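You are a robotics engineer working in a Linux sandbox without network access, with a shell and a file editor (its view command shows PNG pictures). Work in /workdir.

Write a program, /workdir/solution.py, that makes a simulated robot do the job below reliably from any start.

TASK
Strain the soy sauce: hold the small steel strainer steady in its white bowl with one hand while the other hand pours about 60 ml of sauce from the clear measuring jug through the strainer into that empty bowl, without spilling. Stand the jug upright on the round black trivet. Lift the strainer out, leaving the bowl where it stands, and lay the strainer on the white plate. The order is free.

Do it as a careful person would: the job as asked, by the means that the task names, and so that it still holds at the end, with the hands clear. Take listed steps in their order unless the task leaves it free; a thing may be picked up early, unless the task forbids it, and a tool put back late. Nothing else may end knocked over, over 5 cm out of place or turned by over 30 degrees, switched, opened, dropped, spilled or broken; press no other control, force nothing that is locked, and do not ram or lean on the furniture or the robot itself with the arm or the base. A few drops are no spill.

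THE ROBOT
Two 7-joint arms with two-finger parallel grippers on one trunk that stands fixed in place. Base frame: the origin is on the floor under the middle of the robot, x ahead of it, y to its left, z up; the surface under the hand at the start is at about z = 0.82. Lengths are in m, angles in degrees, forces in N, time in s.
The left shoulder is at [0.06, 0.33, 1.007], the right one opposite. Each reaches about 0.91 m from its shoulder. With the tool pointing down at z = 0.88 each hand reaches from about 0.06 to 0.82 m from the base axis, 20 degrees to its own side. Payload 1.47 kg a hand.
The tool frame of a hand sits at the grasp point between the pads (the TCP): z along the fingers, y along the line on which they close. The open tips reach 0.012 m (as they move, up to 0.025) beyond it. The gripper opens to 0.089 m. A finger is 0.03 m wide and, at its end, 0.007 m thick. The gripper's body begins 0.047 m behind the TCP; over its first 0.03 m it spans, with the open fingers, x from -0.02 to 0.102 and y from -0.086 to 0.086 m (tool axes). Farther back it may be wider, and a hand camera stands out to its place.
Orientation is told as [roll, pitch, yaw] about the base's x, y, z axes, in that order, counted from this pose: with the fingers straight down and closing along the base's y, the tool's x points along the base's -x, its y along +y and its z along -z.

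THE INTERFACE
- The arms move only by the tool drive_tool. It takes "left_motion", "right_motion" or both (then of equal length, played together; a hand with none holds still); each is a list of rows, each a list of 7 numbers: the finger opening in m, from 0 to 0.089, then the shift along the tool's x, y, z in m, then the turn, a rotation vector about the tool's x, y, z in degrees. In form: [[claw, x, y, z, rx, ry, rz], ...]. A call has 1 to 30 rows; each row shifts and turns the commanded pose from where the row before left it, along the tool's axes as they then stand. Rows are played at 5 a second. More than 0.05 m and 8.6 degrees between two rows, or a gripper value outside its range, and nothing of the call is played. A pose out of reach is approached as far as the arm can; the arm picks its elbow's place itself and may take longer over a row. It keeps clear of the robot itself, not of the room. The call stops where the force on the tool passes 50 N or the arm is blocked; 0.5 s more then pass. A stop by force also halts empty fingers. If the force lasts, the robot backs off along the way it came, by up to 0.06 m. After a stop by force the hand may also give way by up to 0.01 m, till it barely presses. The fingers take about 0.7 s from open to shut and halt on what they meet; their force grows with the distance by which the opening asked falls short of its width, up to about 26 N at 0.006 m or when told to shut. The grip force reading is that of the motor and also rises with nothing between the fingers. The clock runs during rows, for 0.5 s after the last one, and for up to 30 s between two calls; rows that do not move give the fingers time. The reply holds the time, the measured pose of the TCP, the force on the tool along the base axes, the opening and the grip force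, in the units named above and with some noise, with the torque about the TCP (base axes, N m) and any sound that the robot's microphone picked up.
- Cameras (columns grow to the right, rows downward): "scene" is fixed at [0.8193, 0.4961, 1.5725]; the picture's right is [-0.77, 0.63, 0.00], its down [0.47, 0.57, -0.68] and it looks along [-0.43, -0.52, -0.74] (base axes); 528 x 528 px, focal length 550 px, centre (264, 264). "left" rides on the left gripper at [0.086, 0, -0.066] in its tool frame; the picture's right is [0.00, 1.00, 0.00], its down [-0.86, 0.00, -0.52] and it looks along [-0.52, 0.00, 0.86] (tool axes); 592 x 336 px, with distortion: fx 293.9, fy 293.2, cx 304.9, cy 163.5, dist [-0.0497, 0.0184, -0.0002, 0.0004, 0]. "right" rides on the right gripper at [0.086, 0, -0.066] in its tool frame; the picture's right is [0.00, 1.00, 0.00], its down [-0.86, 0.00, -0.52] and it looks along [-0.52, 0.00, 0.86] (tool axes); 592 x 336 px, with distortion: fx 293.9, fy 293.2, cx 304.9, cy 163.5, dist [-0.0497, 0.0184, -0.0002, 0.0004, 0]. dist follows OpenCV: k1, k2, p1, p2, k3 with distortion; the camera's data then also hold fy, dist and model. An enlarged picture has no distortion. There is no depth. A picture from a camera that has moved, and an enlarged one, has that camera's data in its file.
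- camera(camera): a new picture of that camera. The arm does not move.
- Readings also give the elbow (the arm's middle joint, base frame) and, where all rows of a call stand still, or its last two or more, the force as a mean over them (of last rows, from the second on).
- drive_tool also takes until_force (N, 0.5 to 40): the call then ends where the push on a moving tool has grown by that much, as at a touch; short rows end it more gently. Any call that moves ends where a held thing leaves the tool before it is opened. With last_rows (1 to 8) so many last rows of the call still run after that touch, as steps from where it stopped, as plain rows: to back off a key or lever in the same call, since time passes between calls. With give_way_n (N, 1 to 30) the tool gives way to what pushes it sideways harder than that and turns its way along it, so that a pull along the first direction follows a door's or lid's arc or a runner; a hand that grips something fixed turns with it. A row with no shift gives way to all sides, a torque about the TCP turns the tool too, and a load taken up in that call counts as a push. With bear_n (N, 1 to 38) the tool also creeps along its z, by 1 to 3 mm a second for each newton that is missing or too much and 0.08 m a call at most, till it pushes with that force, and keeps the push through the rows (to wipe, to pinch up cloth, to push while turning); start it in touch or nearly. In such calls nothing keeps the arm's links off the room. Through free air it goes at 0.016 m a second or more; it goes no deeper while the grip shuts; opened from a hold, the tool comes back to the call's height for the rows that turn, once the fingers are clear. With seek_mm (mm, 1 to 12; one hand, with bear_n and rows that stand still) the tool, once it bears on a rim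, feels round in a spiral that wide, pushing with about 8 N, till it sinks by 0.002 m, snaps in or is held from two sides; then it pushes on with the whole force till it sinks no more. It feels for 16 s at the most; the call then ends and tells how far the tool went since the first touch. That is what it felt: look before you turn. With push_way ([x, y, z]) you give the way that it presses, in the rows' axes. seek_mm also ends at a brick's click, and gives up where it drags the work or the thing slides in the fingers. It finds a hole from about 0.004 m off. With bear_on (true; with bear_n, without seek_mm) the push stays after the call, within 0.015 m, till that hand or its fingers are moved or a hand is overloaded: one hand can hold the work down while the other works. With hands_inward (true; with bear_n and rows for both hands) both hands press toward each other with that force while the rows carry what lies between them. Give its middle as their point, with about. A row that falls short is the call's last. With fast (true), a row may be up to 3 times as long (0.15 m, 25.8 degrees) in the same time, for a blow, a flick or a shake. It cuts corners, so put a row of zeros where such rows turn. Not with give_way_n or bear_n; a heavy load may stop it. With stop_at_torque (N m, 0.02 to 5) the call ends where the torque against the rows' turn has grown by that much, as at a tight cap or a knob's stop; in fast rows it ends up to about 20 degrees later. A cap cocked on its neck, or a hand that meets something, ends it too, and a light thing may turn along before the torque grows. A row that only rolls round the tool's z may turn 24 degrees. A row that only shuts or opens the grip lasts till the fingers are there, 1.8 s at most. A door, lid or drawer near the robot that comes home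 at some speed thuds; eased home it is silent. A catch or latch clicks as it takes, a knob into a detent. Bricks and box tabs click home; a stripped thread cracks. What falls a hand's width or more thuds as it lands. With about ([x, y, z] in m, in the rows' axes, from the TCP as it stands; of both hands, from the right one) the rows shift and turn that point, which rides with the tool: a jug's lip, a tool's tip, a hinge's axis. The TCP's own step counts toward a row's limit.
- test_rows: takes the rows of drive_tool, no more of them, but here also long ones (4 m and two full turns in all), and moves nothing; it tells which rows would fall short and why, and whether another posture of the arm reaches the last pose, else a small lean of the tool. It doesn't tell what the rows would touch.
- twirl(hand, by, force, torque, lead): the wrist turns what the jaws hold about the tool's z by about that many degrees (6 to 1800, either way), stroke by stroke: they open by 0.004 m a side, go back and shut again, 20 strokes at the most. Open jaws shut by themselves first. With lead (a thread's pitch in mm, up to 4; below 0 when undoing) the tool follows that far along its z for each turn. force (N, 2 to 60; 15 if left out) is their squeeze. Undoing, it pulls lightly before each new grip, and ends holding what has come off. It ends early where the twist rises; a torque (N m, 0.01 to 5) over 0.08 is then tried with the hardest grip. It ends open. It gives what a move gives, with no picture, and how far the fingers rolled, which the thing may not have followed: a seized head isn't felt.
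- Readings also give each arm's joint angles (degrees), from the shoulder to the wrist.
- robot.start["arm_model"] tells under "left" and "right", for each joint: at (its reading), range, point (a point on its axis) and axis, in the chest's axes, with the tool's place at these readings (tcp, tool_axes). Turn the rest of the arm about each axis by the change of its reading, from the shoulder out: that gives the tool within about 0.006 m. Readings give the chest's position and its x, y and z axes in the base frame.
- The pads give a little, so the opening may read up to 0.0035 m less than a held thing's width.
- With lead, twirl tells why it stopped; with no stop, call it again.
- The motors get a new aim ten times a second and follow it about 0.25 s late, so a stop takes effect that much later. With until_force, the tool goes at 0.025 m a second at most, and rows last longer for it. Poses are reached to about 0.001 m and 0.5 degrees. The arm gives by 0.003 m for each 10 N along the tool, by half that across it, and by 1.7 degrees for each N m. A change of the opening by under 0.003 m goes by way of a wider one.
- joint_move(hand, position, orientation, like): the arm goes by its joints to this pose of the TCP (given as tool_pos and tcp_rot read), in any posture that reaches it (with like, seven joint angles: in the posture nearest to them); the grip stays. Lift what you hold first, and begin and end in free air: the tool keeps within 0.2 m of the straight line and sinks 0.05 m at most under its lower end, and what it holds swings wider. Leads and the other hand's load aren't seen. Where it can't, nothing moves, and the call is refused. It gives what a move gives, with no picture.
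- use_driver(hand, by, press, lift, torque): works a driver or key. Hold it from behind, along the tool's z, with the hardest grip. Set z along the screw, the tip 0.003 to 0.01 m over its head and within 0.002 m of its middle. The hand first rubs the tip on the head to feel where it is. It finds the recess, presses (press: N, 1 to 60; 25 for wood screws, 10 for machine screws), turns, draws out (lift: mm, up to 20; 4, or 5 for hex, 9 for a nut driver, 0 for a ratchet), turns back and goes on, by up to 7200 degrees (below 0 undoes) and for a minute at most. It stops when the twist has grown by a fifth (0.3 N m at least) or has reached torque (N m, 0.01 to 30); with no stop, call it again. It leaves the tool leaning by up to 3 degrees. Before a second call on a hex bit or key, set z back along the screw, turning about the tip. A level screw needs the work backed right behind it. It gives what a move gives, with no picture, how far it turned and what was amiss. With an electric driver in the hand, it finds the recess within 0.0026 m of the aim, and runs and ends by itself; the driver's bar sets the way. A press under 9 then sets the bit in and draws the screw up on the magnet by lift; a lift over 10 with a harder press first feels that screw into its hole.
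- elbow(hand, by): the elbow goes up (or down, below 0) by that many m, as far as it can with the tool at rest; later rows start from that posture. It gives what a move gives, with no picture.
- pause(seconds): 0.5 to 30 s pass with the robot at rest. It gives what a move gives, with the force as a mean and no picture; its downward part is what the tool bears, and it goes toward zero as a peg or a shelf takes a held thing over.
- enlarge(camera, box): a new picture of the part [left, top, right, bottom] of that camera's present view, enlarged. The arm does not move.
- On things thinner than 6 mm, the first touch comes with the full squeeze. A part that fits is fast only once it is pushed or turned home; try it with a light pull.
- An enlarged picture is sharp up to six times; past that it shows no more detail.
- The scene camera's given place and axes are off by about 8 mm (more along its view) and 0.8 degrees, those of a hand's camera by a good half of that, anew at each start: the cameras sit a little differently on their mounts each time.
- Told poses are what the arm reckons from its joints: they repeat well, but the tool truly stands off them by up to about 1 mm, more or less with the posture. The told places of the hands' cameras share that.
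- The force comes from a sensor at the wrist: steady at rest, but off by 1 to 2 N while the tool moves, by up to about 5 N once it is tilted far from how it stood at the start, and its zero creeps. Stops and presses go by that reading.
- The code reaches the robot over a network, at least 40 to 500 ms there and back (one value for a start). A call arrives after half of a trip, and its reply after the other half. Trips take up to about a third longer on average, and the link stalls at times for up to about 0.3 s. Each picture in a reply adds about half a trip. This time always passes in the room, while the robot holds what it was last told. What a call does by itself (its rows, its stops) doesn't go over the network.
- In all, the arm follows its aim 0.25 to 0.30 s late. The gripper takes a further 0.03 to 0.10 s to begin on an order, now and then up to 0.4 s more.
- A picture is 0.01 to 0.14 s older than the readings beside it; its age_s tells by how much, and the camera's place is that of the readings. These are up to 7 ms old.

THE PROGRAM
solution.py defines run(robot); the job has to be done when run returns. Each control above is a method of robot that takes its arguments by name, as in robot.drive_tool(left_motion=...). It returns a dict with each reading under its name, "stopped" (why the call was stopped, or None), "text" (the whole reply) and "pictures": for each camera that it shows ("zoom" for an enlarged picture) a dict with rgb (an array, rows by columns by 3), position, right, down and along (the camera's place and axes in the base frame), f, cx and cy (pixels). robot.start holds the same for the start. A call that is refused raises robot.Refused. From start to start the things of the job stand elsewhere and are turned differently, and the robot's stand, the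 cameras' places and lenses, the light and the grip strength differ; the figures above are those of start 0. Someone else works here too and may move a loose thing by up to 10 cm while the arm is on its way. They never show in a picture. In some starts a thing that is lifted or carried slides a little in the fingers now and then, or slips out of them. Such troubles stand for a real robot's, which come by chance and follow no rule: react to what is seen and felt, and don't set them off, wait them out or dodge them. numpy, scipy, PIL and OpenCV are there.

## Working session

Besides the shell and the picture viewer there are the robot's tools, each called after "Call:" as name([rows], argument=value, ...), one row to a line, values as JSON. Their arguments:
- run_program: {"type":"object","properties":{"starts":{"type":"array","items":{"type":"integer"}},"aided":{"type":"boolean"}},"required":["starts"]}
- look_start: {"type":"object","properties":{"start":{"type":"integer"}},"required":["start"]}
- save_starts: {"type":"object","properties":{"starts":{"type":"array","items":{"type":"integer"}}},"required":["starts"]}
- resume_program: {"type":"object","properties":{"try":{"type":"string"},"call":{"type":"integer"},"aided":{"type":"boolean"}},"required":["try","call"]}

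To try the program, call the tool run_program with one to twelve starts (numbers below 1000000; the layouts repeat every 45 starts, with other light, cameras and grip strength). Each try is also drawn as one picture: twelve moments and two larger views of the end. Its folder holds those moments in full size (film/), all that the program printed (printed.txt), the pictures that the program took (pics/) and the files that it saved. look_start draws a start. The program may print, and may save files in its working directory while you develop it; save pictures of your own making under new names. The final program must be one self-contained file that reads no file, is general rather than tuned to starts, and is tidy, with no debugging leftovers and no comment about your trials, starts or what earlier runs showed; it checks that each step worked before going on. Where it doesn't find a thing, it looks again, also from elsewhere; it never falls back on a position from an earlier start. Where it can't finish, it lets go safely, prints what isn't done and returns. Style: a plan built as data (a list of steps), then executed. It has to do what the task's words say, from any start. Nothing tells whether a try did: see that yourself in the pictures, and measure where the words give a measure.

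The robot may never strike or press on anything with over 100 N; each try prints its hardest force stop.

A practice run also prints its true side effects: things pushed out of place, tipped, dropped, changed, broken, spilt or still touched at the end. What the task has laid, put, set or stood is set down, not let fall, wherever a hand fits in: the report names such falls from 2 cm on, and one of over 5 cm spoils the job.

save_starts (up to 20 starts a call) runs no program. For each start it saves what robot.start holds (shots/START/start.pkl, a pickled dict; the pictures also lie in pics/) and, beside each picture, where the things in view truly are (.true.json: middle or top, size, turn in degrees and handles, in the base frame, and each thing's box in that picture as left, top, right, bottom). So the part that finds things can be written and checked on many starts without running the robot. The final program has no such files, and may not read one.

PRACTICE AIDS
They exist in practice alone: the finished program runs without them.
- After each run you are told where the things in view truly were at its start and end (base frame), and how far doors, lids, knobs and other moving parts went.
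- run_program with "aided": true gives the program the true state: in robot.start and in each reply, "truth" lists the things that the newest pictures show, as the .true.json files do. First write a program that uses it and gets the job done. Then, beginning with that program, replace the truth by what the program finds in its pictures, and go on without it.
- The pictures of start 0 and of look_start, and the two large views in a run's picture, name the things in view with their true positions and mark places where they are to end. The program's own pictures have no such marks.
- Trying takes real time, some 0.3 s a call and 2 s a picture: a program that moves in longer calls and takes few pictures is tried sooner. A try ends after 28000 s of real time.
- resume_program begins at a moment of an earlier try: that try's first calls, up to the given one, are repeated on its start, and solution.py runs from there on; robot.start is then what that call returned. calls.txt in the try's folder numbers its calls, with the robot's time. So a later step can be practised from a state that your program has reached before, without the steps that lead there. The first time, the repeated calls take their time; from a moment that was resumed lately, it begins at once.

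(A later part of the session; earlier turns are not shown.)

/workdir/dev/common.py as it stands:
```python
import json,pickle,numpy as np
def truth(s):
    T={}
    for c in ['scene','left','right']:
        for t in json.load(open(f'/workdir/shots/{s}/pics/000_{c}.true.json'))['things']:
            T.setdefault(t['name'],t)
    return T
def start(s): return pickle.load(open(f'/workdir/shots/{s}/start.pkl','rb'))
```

View /workdir/dev/m0.png

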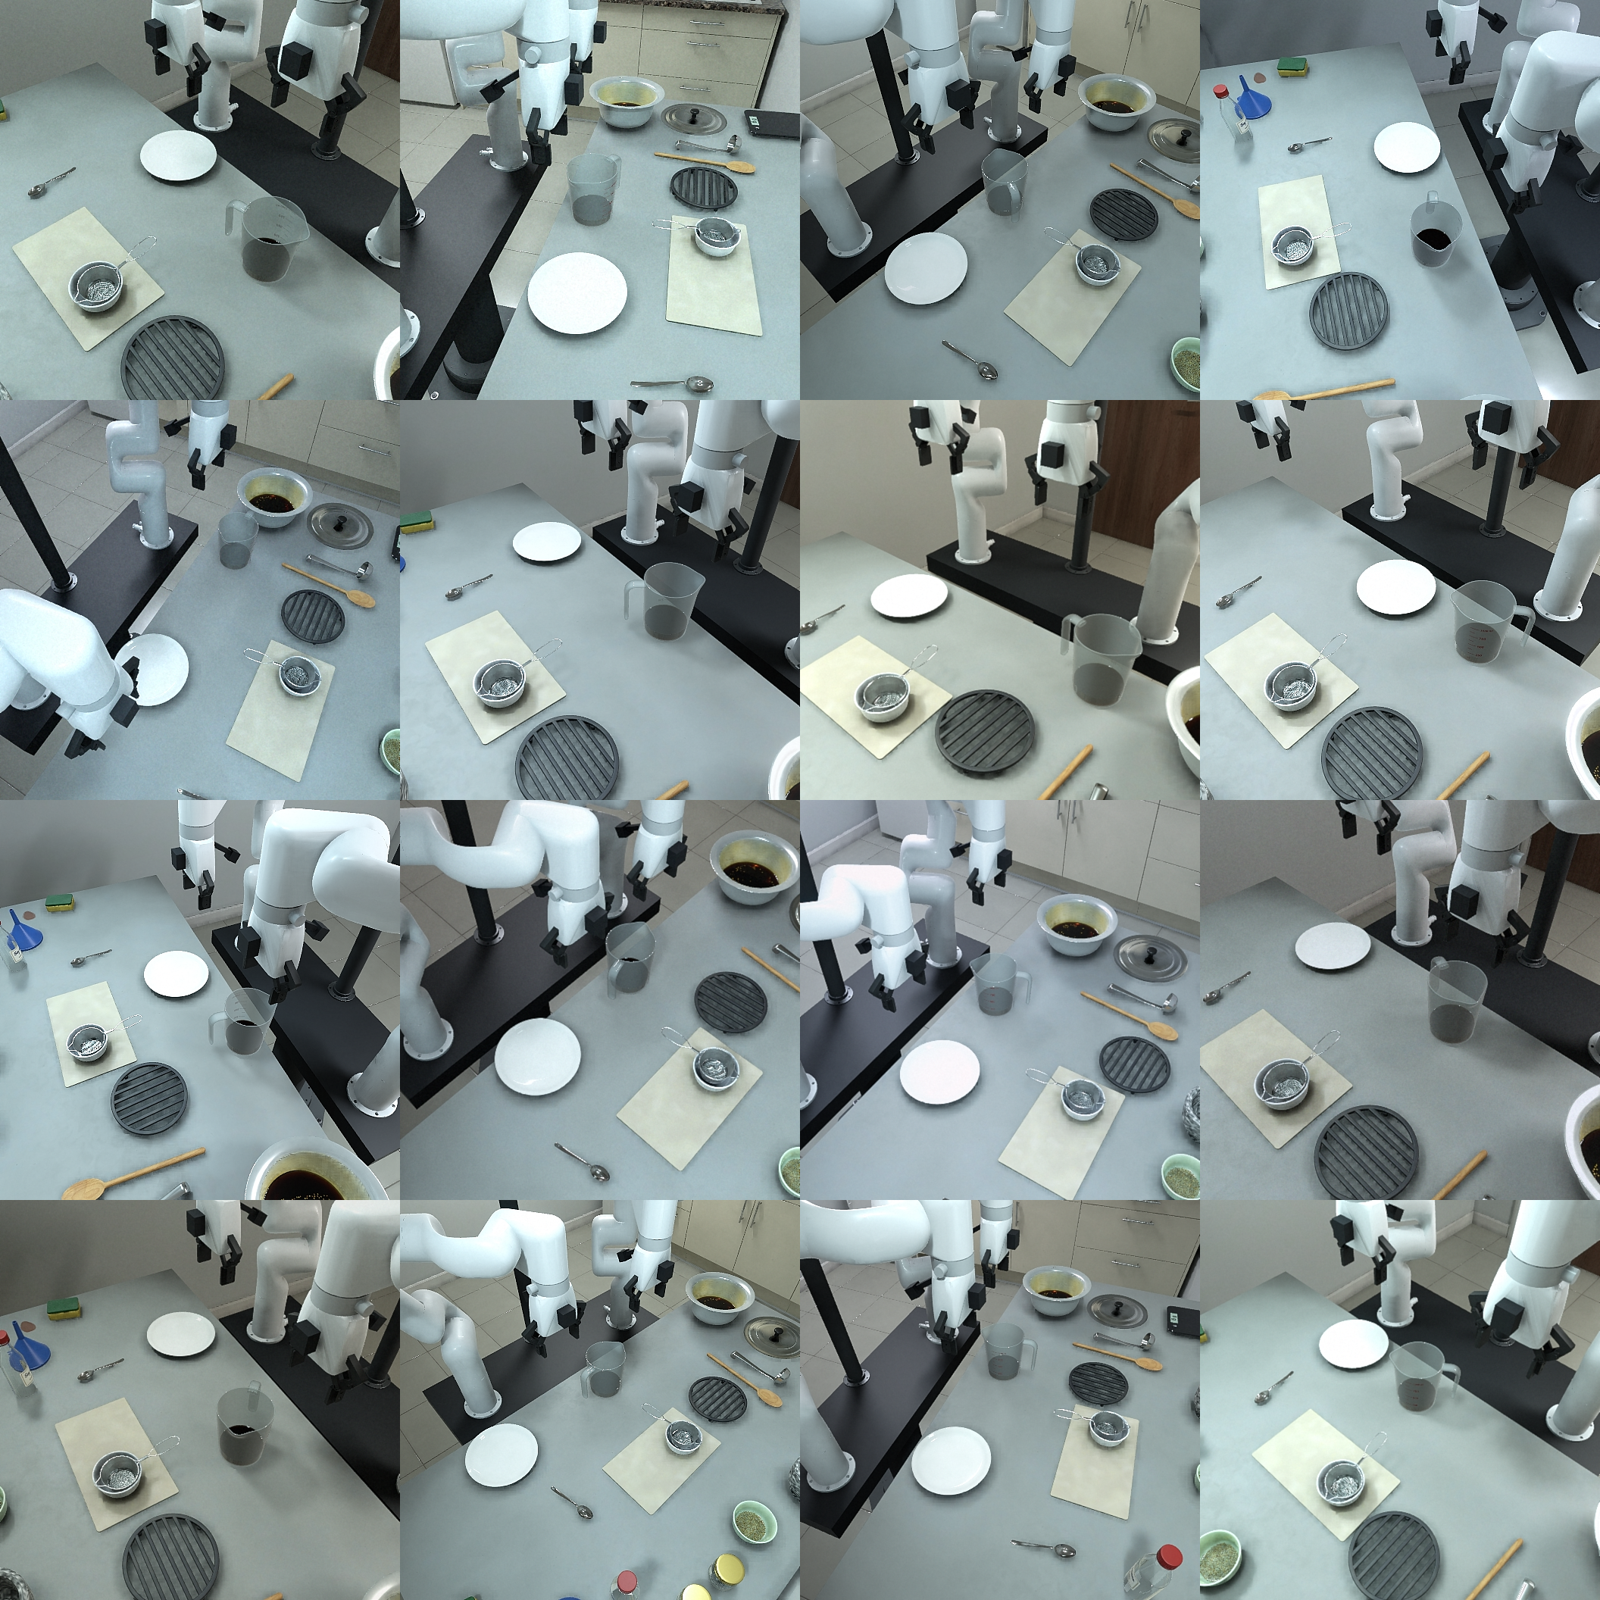

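```bash
cd /workdir/dev; python3 -c "
from PIL import Image
im=Image.new('RGB',(592*3,336*4))
for i in range(6):
    for j,c in enumerate(['left','right']):
        k=i*2+j
        im.paste(Image.open(f'/workdir/shots/{i+1}/pics/000_{c}.png'),((k%3)*592,(k//3)*336))
im.save('/workdir/dev/h0.png')
"
python3 -c "
from common import *
for s in range(0,45):
    T=truth(s); d=start(s)
    J=T['measuring jug']; c=np.array(J['centre']); h=np.array(J['handles'][0]); dd=h-c
    S=T['steel strainer']; B=T['small bowl']
    print(s,J['yaw'],np.round(np.degrees(np.arctan2(dd[1],dd[0]))),np.round(np.hypot(dd[0],dd[1]),4),h[2],J['size'],S.get('handles'), d['pictures']['scene']['position'], d['pictures']['scene']['f'], d['pictures']['left']['f'],d['pictures']['right']['f'], J['foot_top_z'])
print(truth(25))
"
```

```text
0 -76.0 -76.0 0.0803 0.9 [0.173, 0.12, 0.145] None [0.8193 0.4961 1.5725] 549.9 293.9 293.9 [0.82, 0.965]
1 61.0 61.0 0.0801 0.9 [0.173, 0.12, 0.145] None [ 0.5663 -0.6795  1.4825] 514.2 293.9 293.9 [0.82, 0.965]
2 -31.0 -31.0 0.0794 0.9 [0.173, 0.12, 0.145] None [ 0.8123 -0.4888  1.6072] 486.9 293.9 293.9 [0.82, 0.965]
3 -102.0 -101.0 0.0806 0.9 [0.173, 0.12, 0.145] None [0.6297 0.4737 1.6772] 489.4 293.9 293.9 [0.82, 0.965]
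4 86.0 86.0 0.0802 0.9 [0.173, 0.12, 0.145] None [ 0.6341 -0.4059  1.7028] 463.9 293.9 293.9 [0.82, 0.965]
5 -34.0 -34.0 0.0807 0.9 [0.173, 0.12, 0.145] None [0.8624 0.5602 1.528 ] 542.0 293.9 293.9 [0.82, 0.965]
6 -100.0 -100.0 0.0812 0.9 [0.173, 0.12, 0.145] None [0.9869 0.5835 1.4628] 548.2 293.9 293.9 [0.82, 0.965]
7 122.0 121.0 0.0808 0.9 [0.173, 0.12, 0.145] None [0.8959 0.5732 1.5444] 534.2 293.9 293.9 [0.82, 0.965]
8 -6.0 -6.0 0.0794 0.9 [0.173, 0.12, 0.145] None [0.6311 0.5054 1.5881] 452.4 293.9 293.9 [0.82, 0.965]
9 -74.0 -74.0 0.081 0.9 [0.173, 0.12, 0.145] None [ 0.8587 -0.5169  1.974 ] 715.5 293.9 293.9 [0.82, 0.965]
10 19.0 19.0 0.0803 0.9 [0.173, 0.12, 0.145] None [ 0.9519 -0.6956  1.884 ] 682.7 293.9 293.9 [0.82, 0.965]
11 -114.0 -113.0 0.0806 0.9 [0.173, 0.12, 0.145] None [0.8573 0.3837 1.5418] 561.2 293.9 293.9 [0.82, 0.965]
12 -137.0 -138.0 0.08 0.9 [0.173, 0.12, 0.145] None [0.7462 0.5084 1.6059] 525.9 293.9 293.9 [0.82, 0.965]
13 -85.0 -85.0 0.0803 0.9 [0.173, 0.12, 0.145] None [ 0.8715 -0.5288  1.6943] 464.0 293.9 293.9 [0.82, 0.965]
14 5.0 5.0 0.0803 0.9 [0.173, 0.12, 0.145] None [ 0.6532 -0.6251  1.5905] 461.8 293.9 293.9 [0.82, 0.965]
15 121.0 121.0 0.0816 0.9 [0.173, 0.12, 0.145] None [0.8484 0.3947 1.6444] 520.4 293.9 293.9 [0.82, 0.965]
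16 116.0 116.0 0.0801 0.9 [0.173, 0.12, 0.145] None [ 0.7658 -0.5589  1.5469] 457.7 293.9 293.9 [0.82, 0.965]
17 -49.0 -50.0 0.0802 0.9 [0.173, 0.12, 0.145] None [0.5753 0.5891 1.639 ] 460.2 293.9 293.9 [0.82, 0.965]
18 -84.0 -84.0 0.0804 0.9 [0.173, 0.12, 0.145] None [0.9618 1.0352 2.1265] 725.3 293.9 293.9 [0.82, 0.965]
19 6.0 6.0 0.0804 0.9 [0.173, 0.12, 0.145] None [ 0.8659 -0.3092  1.6728] 495.6 293.9 293.9 [0.82, 0.965]
20 112.0 112.0 0.0812 0.9 [0.173, 0.12, 0.145] None [ 0.7483 -0.5936  1.5501] 467.7 293.9 293.9 [0.82, 0.965]
21 -6.0 -6.0 0.0804 0.9 [0.173, 0.12, 0.145] None [ 0.9531 -0.3732  1.7053] 459.1 293.9 293.9 [0.82, 0.965]
22 31.0 31.0 0.0803 0.9 [0.173, 0.12, 0.145] None [ 0.9759 -0.2319  1.6266] 546.8 293.9 293.9 [0.82, 0.965]
23 -27.0 -27.0 0.0805 0.9 [0.173, 0.12, 0.145] None [ 0.3161 -0.7513  1.6557] 495.9 293.9 293.9 [0.82, 0.965]
24 75.0 76.0 0.0805 0.9 [0.173, 0.12, 0.145] None [0.8199 0.5815 1.4648] 523.0 293.9 293.9 [0.82, 0.965]
25 115.0 115.0 0.0805 0.9 [0.173, 0.12, 0.145] None [ 0.8083 -0.4555  1.6543] 472.8 293.9 293.9 [0.82, 0.965]
26 -67.0 -67.0 0.0802 0.9 [0.173, 0.12, 0.145] None [0.779  0.5185 1.4446] 553.5 293.9 293.9 [0.82, 0.965]
27 101.0 101.0 0.0804 0.9 [0.173, 0.12, 0.145] None [0.9352 0.433  1.6567] 506.7 293.9 293.9 [0.82, 0.965]
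28 -35.0 -35.0 0.081 0.9 [0.173, 0.12, 0.145] None [0.7589 0.4987 1.5586] 547.0 293.9 293.9 [0.82, 0.965]
29 -30.0 -31.0 0.0803 0.9 [0.173, 0.12, 0.145] None [0.6484 0.6425 1.5252] 516.4 293.9 293.9 [0.82, 0.965]
30 16.0 16.0 0.0801 0.9 [0.173, 0.12, 0.145] None [ 0.5705 -0.7038  1.6182] 483.9 293.9 293.9 [0.82, 0.965]
31 -24.0 -23.0 0.0806 0.9 [0.173, 0.12, 0.145] None [ 0.999  -0.7914  1.7895] 706.9 293.9 293.9 [0.82, 0.965]
32 28.0 28.0 0.0805 0.9 [0.173, 0.12, 0.145] None [ 0.6916 -0.5143  1.6093] 577.5 293.9 293.9 [0.82, 0.965]
33 15.0 14.0 0.0805 0.9 [0.173, 0.12, 0.145] None [ 0.9221 -0.2831  1.6763] 495.0 293.9 293.9 [0.82, 0.965]
34 34.0 34.0 0.0807 0.9 [0.173, 0.12, 0.145] None [0.9312 0.6454 1.8839] 725.3 293.9 293.9 [0.82, 0.965]
35 12.0 12.0 0.0808 0.9 [0.173, 0.12, 0.145] None [0.9741 0.4034 1.681 ] 558.9 293.9 293.9 [0.82, 0.965]
36 166.0 166.0 0.0803 0.9 [0.173, 0.12, 0.145] None [ 0.9089 -0.0065  1.6567] 576.7 293.9 293.9 [0.82, 0.965]
37 34.0 34.0 0.0807 0.9 [0.173, 0.12, 0.145] None [ 0.9322 -0.1638  1.7117] 456.5 293.9 293.9 [0.82, 0.965]
38 -26.0 -26.0 0.0814 0.9 [0.173, 0.12, 0.145] None [0.665  0.5347 1.6528] 474.8 293.9 293.9 [0.82, 0.965]
39 -32.0 -32.0 0.0799 0.9 [0.173, 0.12, 0.145] None [ 0.8697 -0.3375  1.6658] 452.8 293.9 293.9 [0.82, 0.965]
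40 159.0 160.0 0.0801 0.9 [0.173, 0.12, 0.145] None [ 0.8206 -0.6431  1.9486] 713.0 293.9 293.9 [0.82, 0.965]
41 68.0 68.0 0.0808 0.9 [0.173, 0.12, 0.145] None [ 0.6701 -0.6457  1.6219] 474.3 293.9 293.9 [0.82, 0.965]
42 172.0 171.0 0.0809 0.9 [0.173, 0.12, 0.145] None [ 0.6603 -0.5482  1.6848] 432.7 293.9 293.9 [0.82, 0.965]
43 -64.0 -64.0 0.081 0.9 [0.173, 0.12, 0.145] None [0.8713 0.6806 1.5225] 531.2 293.9 293.9 [0.82, 0.965]
44 -102.0 -102.0 0.0808 0.9 [0.173, 0.12, 0.145] None [0.5254 0.9881 1.7818] 725.3 293.9 293.9 [0.82, 0.965]
{'steel strainer': {'name': 'steel strainer', 'centre': [0.571, 0.005, 0.851], 'size': [0.203, 0.081, 0.046], 'yaw': -173.0, 'tilt': 0, 'foot_top_z': [0.828, 0.874], 'box': [293, 305, 383, 372]}, 'measuring jug': {'name': 'measuring jug', 'centre': [0.318, 0.151, 0.892], 'size': [0.173, 0.12, 0.145], 'yaw': 115.0, 'tilt': 0, 'foot_top_z': [0.82, 0.965], 'handles': [[0.284, 0.224, 0.9]], 'box': [264, 181, 320, 264]}, 'small bowl': {'name': 'small bowl', 'centre': [0.62, 0.005, 0.845], 'size': [0.102, 0.102, 0.042], 'yaw': 91.0, 'tilt': 0, 'foot_top_z': [0.824, 0.866], 'box': [329, 329, 383, 380]}, 'trivet': {'name': 'trivet', 'top': [0.629, 0.195, 0.838], 'size': [0.122, 0.122], 'yaw': 172.0}, 'side plate': {'name': 'side plate', 'centre': [0.337, -0.272, 0.83], 'size': [0.2, 0.197, 0.02], 'yaw': -166.0, 'tilt': 0, 'foot_top_z': [0.82, 0.84], 'box': [96, 312, 201, 404]}, 'wooden spoon': {'name': 'wooden spoon', 'centre': [0.594, 0.345, 0.828], 'size': [0.299, 0.048, 0.016], 'yaw': -4.0, 'tilt': 0, 'foot_top_z': [0.82, 0.836], 'handles': [[0.535, 0.349, 0.826]], 'box': [384, 226, 494, 303]}, 'chopping board': {'name': 'chopping board', 'centre': [0.612, -0.065, 0.822], 'size': [0.31, 0.183, 0.004], 'yaw': 91.0, 'tilt': 0, 'foot_top_z': [0.82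, 0.824], 'box': [236, 308, 410, 479]}, 'aluminium pot': {'name': 'aluminium pot', 'centre': [0.324, 0.55, 0.876], 'size': [0.249, 0.249, 0.113], 'yaw': -90.0, 'tilt': 0, 'foot_top_z': [0.82, 0.933], 'box': [352, 112, 447, 186]}, 'teaspoon': {'name': 'teaspoon', 'centre': [0.544, -0.345, 0.827], 'size': [0.14, 0.029, 0.014], 'yaw': 10.0, 'tilt': 0, 'foot_top_z': [0.82, 0.834], 'handles': [[0.525, -0.349, 0.827]], 'box': [158, 439, 222, 490]}, 'sauce ladle': {'name': 'sauce ladle', 'centre': [0.604, 0.42, 0.85], 'size': [0.201, 0.056, 0.059], 'yaw': 7.0, 'tilt': 0, 'foot_top_z': [0.82, 0.879], 'handles': [[0.566, 0.416, 0.839]], 'box': [416, 222, 503, 268]}}
```

View /workdir/dev/h0.png

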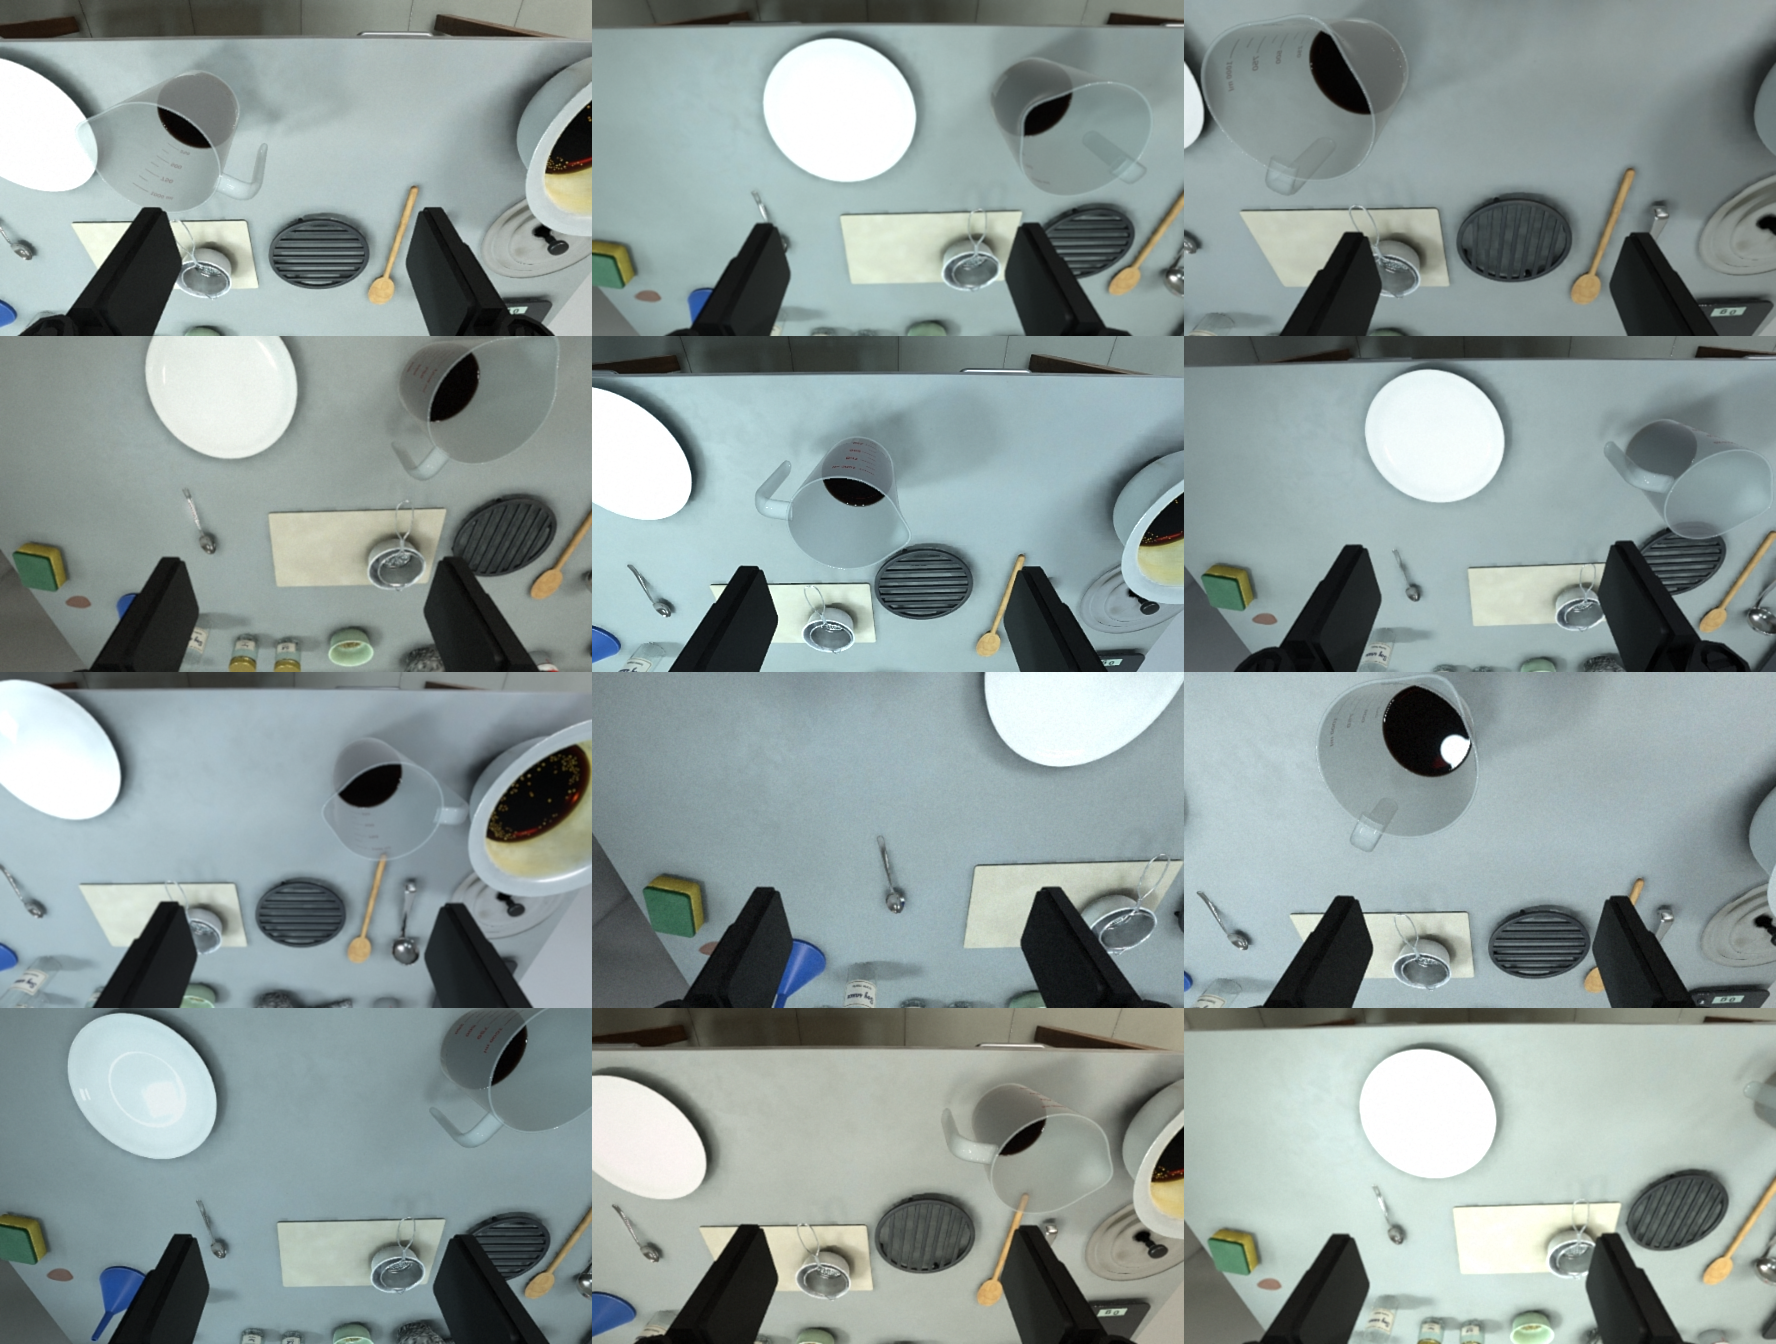

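```bash
cd /workdir; cat > dev/lib0.py <<'E'
import numpy as np, cv2, pickle, time
from scipy.spatial.transform import Rotation as Rot
R0=np.diag([-1.,1,-1])
CAM_P=np.array([0.086,0,-0.066])
a_=np.radians(31.15)
CAM_R=np.array([[0,1,0],[-np.cos(a_),0,-np.sin(a_)],[-np.sin(a_),0,np.cos(a_)]]).T
def rpy(r): return Rot.from_euler('xyz',r,degrees=True).as_matrix()@R0
def to_rpy(R): return Rot.from_matrix(R@R0).as_euler('xyz',degrees=True)
def unit(v): v=np.asarray(v,float); return v/np.linalg.norm(v)
def rot(axis,deg): return Rot.from_rotvec(unit(axis)*np.radians(deg)).as_matrix()
class B:
    def __init__(s,robot):
        s.r=robot; s.last=robot.start; s.claw={h:min(0.089,robot.start[h+'_opening']) for h in('left','right')}; s.n=0; s.log=[]
    def pose(s,h): return np.array(s.last[h+'_tool_pos']),rpy(s.last[h+'_tcp_rot'])
    def rows(s,h,path,claw=None):
        p,R=s.pose(h); out=[]
        for q,Q in path:
            out.append([s.claw[h] if claw is None else claw,*(R.T@(q-p)),*np.degrees(Rot.from_matrix(R.T@Q).as_rotvec())]); p,R=q,Q
        return [[float(x) for x in r] for r in out]
    def line(s,h,q,Q=None,v=0.04,w=7.5,smooth=False):
        p,R=s.pose(h); Q=R if Q is None else Q; q=np.asarray(q,float)
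        rv=Rot.from_matrix(R.T@Q).as_rotvec()
        n=max(1,int(np.ceil((1.6 if smooth else 1)*max(np.linalg.norm(q-p)/v,np.degrees(np.linalg.norm(rv))/w))))
        u=np.arange(1,n+1)/n
        if smooth: u=0.5-0.5*np.cos(np.pi*u)
        return [(p+(q-p)*k,R@Rot.from_rotvec(rv*k).as_matrix()) for k in u]
    def play(s,h,rows,**kw):
        for i in range(0,len(rows),30):
            s.last=s.r.drive_tool(**{h+'_motion':rows[i:i+30]},**kw)
            if s.last['stopped']:
                print('STOPPED',h,s.last['stopped']); break
        return s.last
    def move(s,h,q,Q=None,v=0.04,w=7.5,smooth=False,**kw):
        r=s.play(h,s.rows(h,s.line(h,q,Q,v,w,smooth)),**kw)
        p,R=s.pose(h)
        e=np.linalg.norm(p-q); ea=0 if Q is None else np.degrees(Rot.from_matrix(R.T@Q).magnitude())
        print('move',h,np.round(q,3),'err %.4f %.1f'%(e,ea),r[h+'_joint angles'],r[h+'_ft_force'],r[h+'_moment'])
        return r
    def grip(s,h,w,n=1):
        s.claw[h]=w
        r=s.play(h,[[w,0,0,0,0,0,0]]*n)
        print('grip',h,w,r[h+'_opening'],r[h+'_grip_force'],r[h+'_ft_force'],r[h+'_moment'])
        return r
    def look_pose(s,c,target,right):
        z=unit(np.asarray(target)-c); x=unit(right-z*(z@np.asarray(right,float))); C=np.c_[x,np.cross(z,x),z]
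        R=C@CAM_R.T
        return np.asarray(c)-R@CAM_P,R
    def shot(s,cam,name,box=None):
        r=s.r.camera(camera=cam) if box is None else s.r.enlarge(camera=cam,box=box)
        pic=r['pictures'][cam if box is None else 'zoom']
        pickle.dump({'pic':pic,'state':{k:v for k,v in s.last.items() if k!='pictures'},'truth':r.get('truth')},open(name+'.pkl','wb'))
        cv2.imwrite(name+'.png',np.ascontiguousarray(pic['rgb'][:,:,::-1]))
        return pic
def truth_of(r):
    t=r['truth']
    if isinstance(t,dict): t=t.get('things',t)
    return {x['name']:x for x in t}
E
cat > dev/e1.py <<'E'
def run(robot):
    b=B(robot); print(robot.start['truth'])
    T=truth_of(robot.start)
    J=np.array(T['measuring jug']['centre']); Bw=np.array(T['small bowl']['centre'])
    r=b.move('left',[0.36,0.2,1.18]); print(r['text']); print(list(r.keys()),list(r['pictures']))
    # jug from straight above
    p,R=b.look_pose(np.array([J[0],J[1],1.2]),J,np.array([0,1.,0])); b.move('left',p,R)
    b.shot('left','jug_top'); b.shot('left','jug_top_z',[165,23,445,303])
    # strainer from above
    b.move('right',[0.5,-0.1,1.1])
    p,R=b.look_pose(np.array([Bw[0]-0.05,Bw[1],1.08]),Bw+[-0.05,0,0],np.array([0,1.,0])); b.move('right',p,R)
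    b.shot('right','str_top'); b.shot('right','str_top_z',[145,3,465,333])
    # strainer from the side
    p,R=b.look_pose(np.array([Bw[0]-0.05,Bw[1]-0.25,0.98]),Bw+[-0.05,0,0.01],np.array([-1,0.,0])); b.move('right',p+[0,0,0.1],R); b.move('right',p,R)
    b.shot('right','str_side'); b.shot('right','str_side_z',[165,83,445,243])
    b.move('right',[0.45,-0.25,1.1],rpy([0,0,0]))
    # jug from the side (from +x)
    b.move('left',[0.5,0.25,1.15],rpy([0,0,0]))
    p,R=b.look_pose(np.array([J[0]+0.27,J[1]+0.07,1.02]),J+[0,0,0.0],np.array([0,1.,0])); b.move('left',p+[0,0,0.15],R); b.move('left',p,R)
    b.shot('left','jug_side'); b.shot('left','jug_side_z',[175,53,435,273])
    b.shot('scene','scene'); 
    print(robot.test_rows(left_motion=[[0.089,0,0,-0.9,0,0,0]])['text'])
E
cat dev/lib0.py dev/e1.py > solution.py
```

```text
(no output)
```

Call:
run_program(starts=[0], aided=true)

```text
start 0: the program ran to its end; ended at 23 s after 20 calls; force stops 0; side effects: none; picture: runs/004_start0/film.png
truly, at the start (base frame, m): steel strainer middle [0.637, 0.037, 0.851], turned -173.0 degrees; measuring jug middle [0.382, 0.18, 0.892], turned -76.0 degrees; small bowl middle [0.686, 0.037, 0.845], turned 91.0 degrees; trivet top [0.66, 0.243, 0.838], turned -90.0 degrees; side plate middle [0.315, -0.181, 0.83], turned -19.0 degrees; chopping board middle [0.678, -0.033, 0.822], turned 91.0 degrees
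truly, at the end (base frame, m): steel strainer middle [0.637, 0.037, 0.851], turned -173.0 degrees; measuring jug middle [0.382, 0.18, 0.892], turned -76.0 degrees; small bowl middle [0.686, 0.037, 0.845], turned 91.0 degrees; trivet top [0.66, 0.243, 0.838], turned -90.0 degrees; side plate middle [0.315, -0.181, 0.83], turned -19.0 degrees; trivet middle [0.66, 0.243, 0.829], turned -90.0 degrees; teaspoon middle [0.61, -0.312, 0.827], turned 10.0 degrees; wooden spoon middle [0.66, 0.378, 0.828], turned -4.0 degrees; chopping board middle [0.678, -0.033, 0.822], turned 91.0 degrees; sauce bottle middle [0.81, -0.4, 0.911], turned -102.0 degrees; aluminium pot middle [0.39, 0.583, 0.876], turned -90.0 degrees
3.0] [0.0, -0.1, 0.0] [0.02, 0.0, 0.01]
t: 0.9
left_tool_pos: [0.3595, 0.2005, 1.1799]
left_tcp_rot: [0.0, 0.1, -0.1]
left_ft_force: [0.0, -0.1, 0.0]
left_moment: [0.02, 0.0, 0.01]
left_opening: 0.0889
left_grip_force: 0.0
left_joint angles: [61.7, -28.6, -25.1, 105.1, -11.9, 101.0, -143.0]
left_elbow: [0.0328, 0.427, 1.2872]
right_tool_pos: [0.3827, -0.0824, 1.1342]
right_tcp_rot: [0.0, 0.0, 0.0]
right_ft_force: [0.0, -0.2, 0.0]
right_moment: [0.03, 0.0, 0.0]
right_opening: 0.0889
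right_grip_force: 0.1
right_joint angles: [43.3, -12.6, -4.9, 102.7, -1.1, 89.8, -141.5]
right_elbow: [0.0539, -0.3419, 1.3042]
left joints allow a turn about the tool's z of: [90.0, -360.0]
chest position: [0.0002, 0.0, 1.007]
chest axes: [[1.0, 0.0, 0.0], [0.0, 1.0, 0.0], [0.0, 0.0, 1.0]]
['stopped', 'text', 't', 'left_tool_pos', 'left_tcp_rot', 'left_ft_force', 'left_moment', 'left_opening', 'left_grip_force', 'left_joint angles', 'left_elbow', 'right_tool_pos', 'right_tcp_rot', 'right_ft_force', 'right_moment', 'right_opening', 'right_grip_force', 'right_joint angles', 'right_elbow', "left joints allow a turn about the tool's z of", 'chest position', 'chest axes', 'truth', 'pictures'] []
move left [0.421 0.18  1.099] err 0.0011 0.1 [55.2, 12.9, -45.4, 83.0, 15.2, 118.5, -168.2] [0.9, -1.5, 0.4] [0.19, 0.07, -0.11]
move right [ 0.5 -0.1  1.1] err 0.0009 0.0 [37.8, 4.0, -10.6, 90.4, 0.7, 85.7, -152.9] [0.0, -0.3, 0.2] [0.05, 0.0, 0.0]
move right [0.675 0.037 0.979] err 0.1356 16.7 [28.2, 51.1, -7.3, 26.6, 12.6, 115.5, -152.8] [0.5, -0.6, -0.3] [0.11, 0.07, -0.03]
move right [ 0.636 -0.105  1.07 ] err 0.0375 38.9 [-20.0, 83.0, 126.7, 72.7, -84.1, 112.3, -175.1] [0.6, 0.1, -0.4] [0.0, 0.09, 0.03]
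move right [ 0.636 -0.105  0.97 ] err 0.0940 38.9 [-19.2, 84.7, 129.0, 73.0, -86.7, 114.0, -175.1] [-0.1, 0.0, -0.3] [0.02, -0.02, 0.0]
move right [ 0.45 -0.25  1.1 ] err 0.0020 0.2 [-44.7, 83.1, 139.3, 102.5, -66.6, 135.0, -109.3] [0.0, 0.2, 0.3] [-0.03, 0.0, 0.0]
move left [0.5  0.25 1.15] err 0.0012 0.3 [57.2, -5.4, -43.8, 91.1, -3.5, 93.0, -166.8] [0.2, 0.0, -0.2] [-0.02, 0.02, 0.01]
move left [0.58  0.227 1.092] err 0.0689 65.1 [10.1, 43.6, -17.1, 25.9, 22.1, 141.8, -170.5] [1.1, -1.5, 0.4] [0.2, 0.12, -0.14]
move left [0.58  0.227 0.942] err 0.1966 64.8 [9.4, 45.3, -17.2, 22.8, 23.1, 143.3, -170.0] [1.0, -1.3, 0.7] [0.18, 0.08, -0.12]
left hand would fall short: row 1 (row 1: the arm is stretched; short by 0.899 m and 0.0 degrees; no clear posture reaches the last pose from here)
```

```bash
cd /workdir/runs/004_start0; ls . pics; cat calls.txt | cut -c1-200; head -c 2500 printed.txt; python3 -c "
from PIL import Image
for n in ['jug_top_z','str_top_z','str_side_z','jug_side_z']: print(Image.open(n+'.png').size)
"
```

```text
.:
calls.txt
film
film.png
jug_side.pkl
jug_side.png
jug_side_z.pkl
jug_side_z.png
jug_top.pkl
jug_top.png
jug_top_z.pkl
jug_top_z.png
pics
printed.txt
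scene.pkl
scene.png
solution.py
str_side.pkl
str_side.png
str_side_z.pkl
str_side_z.png
str_top.pkl
str_top.png
str_top_z.pkl
str_top_z.png

pics:
000_left.json
000_left.png
000_right.json
000_right.png
000_scene.json
000_scene.png
003_left.json
003_left.png
004_zoom.json
004_zoom.png
008_right.json
008_right.png
009_zoom.json
009_zoom.png
013_right.json
013_right.png
014_zoom.json
014_zoom.png
020_left.json
020_left.png
022_zoom.json
022_zoom.png
023_scene.json
023_scene.png
1 0.9 s drive_tool
2 2.7 s drive_tool
3 2.9 s camera
4 3.2 s enlarge
5 5.6 s drive_tool
6 7.3 s drive_tool
7 7.5 s camera
8 7.8 s enlarge
9 11.3 s drive_tool
10 13.0 s drive_tool
11 13.2 s camera
12 13.5 s enlarge
13 16.7 s drive_tool
14 18.4 s drive_tool
15 20.5 s drive_tool
16 21.6 s drive_tool
17 21.8 s camera
18 22.1 s enlarge
19 22.3 s camera
20 22.6 s test_rows
[{'name': 'steel strainer', 'centre': [0.637, 0.037, 0.851], 'size': [0.203, 0.081, 0.046], 'yaw': -173.0, 'tilt': 0, 'foot_top_z': [0.828, 0.874]}, {'name': 'measuring jug', 'centre': [0.382, 0.18, 0.892], 'size': [0.173, 0.12, 0.145], 'yaw': -76.0, 'tilt': 0, 'foot_top_z': [0.82, 0.965], 'handles': [[0.401, 0.102, 0.9]]}, {'name': 'small bowl', 'centre': [0.686, 0.037, 0.845], 'size': [0.102, 0.102, 0.042], 'yaw': 91.0, 'tilt': 0, 'foot_top_z': [0.824, 0.866]}, {'name': 'trivet', 'top': [0.66, 0.243, 0.838], 'size': [0.122, 0.122], 'yaw': -90.0}, {'name': 'side plate', 'centre': [0.315, -0.181, 0.83], 'size': [0.2, 0.197, 0.02], 'yaw': -19.0, 'tilt': 0, 'foot_top_z': [0.82, 0.84]}, {'name': 'chopping board', 'centre': [0.678, -0.033, 0.822], 'size': [0.31, 0.183, 0.004], 'yaw': 91.0, 'tilt': 0, 'foot_top_z': [0.82, 0.824]}]
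move left [0.36 0.2  1.18] err 0.0007 0.0 [61.7, -28.6, -25.1, 105.1, -11.9, 101.0, -143.0] [0.0, -0.1, 0.0] [0.02, 0.0, 0.01]
t: 0.9
left_tool_pos: [0.3595, 0.2005, 1.1799]
left_tcp_rot: [0.0, 0.1, -0.1]
left_ft_force: [0.0, -0.1, 0.0]
left_moment: [0.02, 0.0, 0.01]
left_opening: 0.0889
left_grip_force: 0.0
left_joint angles: [61.7, -28.6, -25.1, 105.1, -11.9, 101.0, -143.0]
left_elbow: [0.0328, 0.427, 1.2872]
right_tool_pos: [0.3827, -0.0824, 1.1342]
right_tcp_rot: [0.0, 0.0, 0.0]
right_ft_force: [0.0, -0.2, 0.0]
right_moment: [0.03, 0.0, 0.0]
right_opening: 0.0889
right_grip_force: 0.1
right_joint angles: [43.3, -12.6, -4.9, 102.7, -1.1, 89.8, -141.5]
right_elbow: [0.0539, -0.3419, 1.3042]
left joints allow a turn about the tool's z of: [90.0, -360.0]
chest position: [0.0002, 0.0, 1.007]
chest axes: [[1.0, 0.0, 0.0], [0.0, 1.0, 0.0], [0.0, 0.0, 1.0]]
['stopped', 'text', 't', 'left_tool_pos', 'left_tcp_rot', 'left_ft_force', 'left_moment', 'left_opening', 'left_grip_force', 'left_joint angles', 'left_elbow', 'right_tool_pos', 'right_tcp_rot', 'right_ft_force', 'right_moment', 'right_opening', 'right_grip_force', 'right_joint angles', 'right_elbow', "left joints allow a turn about the tool's z of", 'chest position', 'chest axes', 'truth', 'pictures'] []
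move left [0.421 0.18  1.099] err 0.0011 0.1 [55.2, 12.9, -45.4, 83.0, 15.2, 118.5, -168.2] [0.9, -1.5, 0.4] [0.19, 0.07, -0.11]
move right [ 0.5 -0.1  1.1] err 0.0009 0.0 [37.8, 4.0, -10.6, 90.4, 0.7, 85.7, -152.9] [0.0, -0.3, 0.2] [0.05, 0.0, 0.0]
move right [0.675 0.037 0.979] err 0.1356 16.7 [28.2, 51.1, -7.3, 26.6, 12.6, 115.5, -152.8] [0.5, -0.6, -0.3] [0.11, 0.07, -0.03]
move r(592, 335)
(592, 335)
(592, 335)
(592, 335)
```

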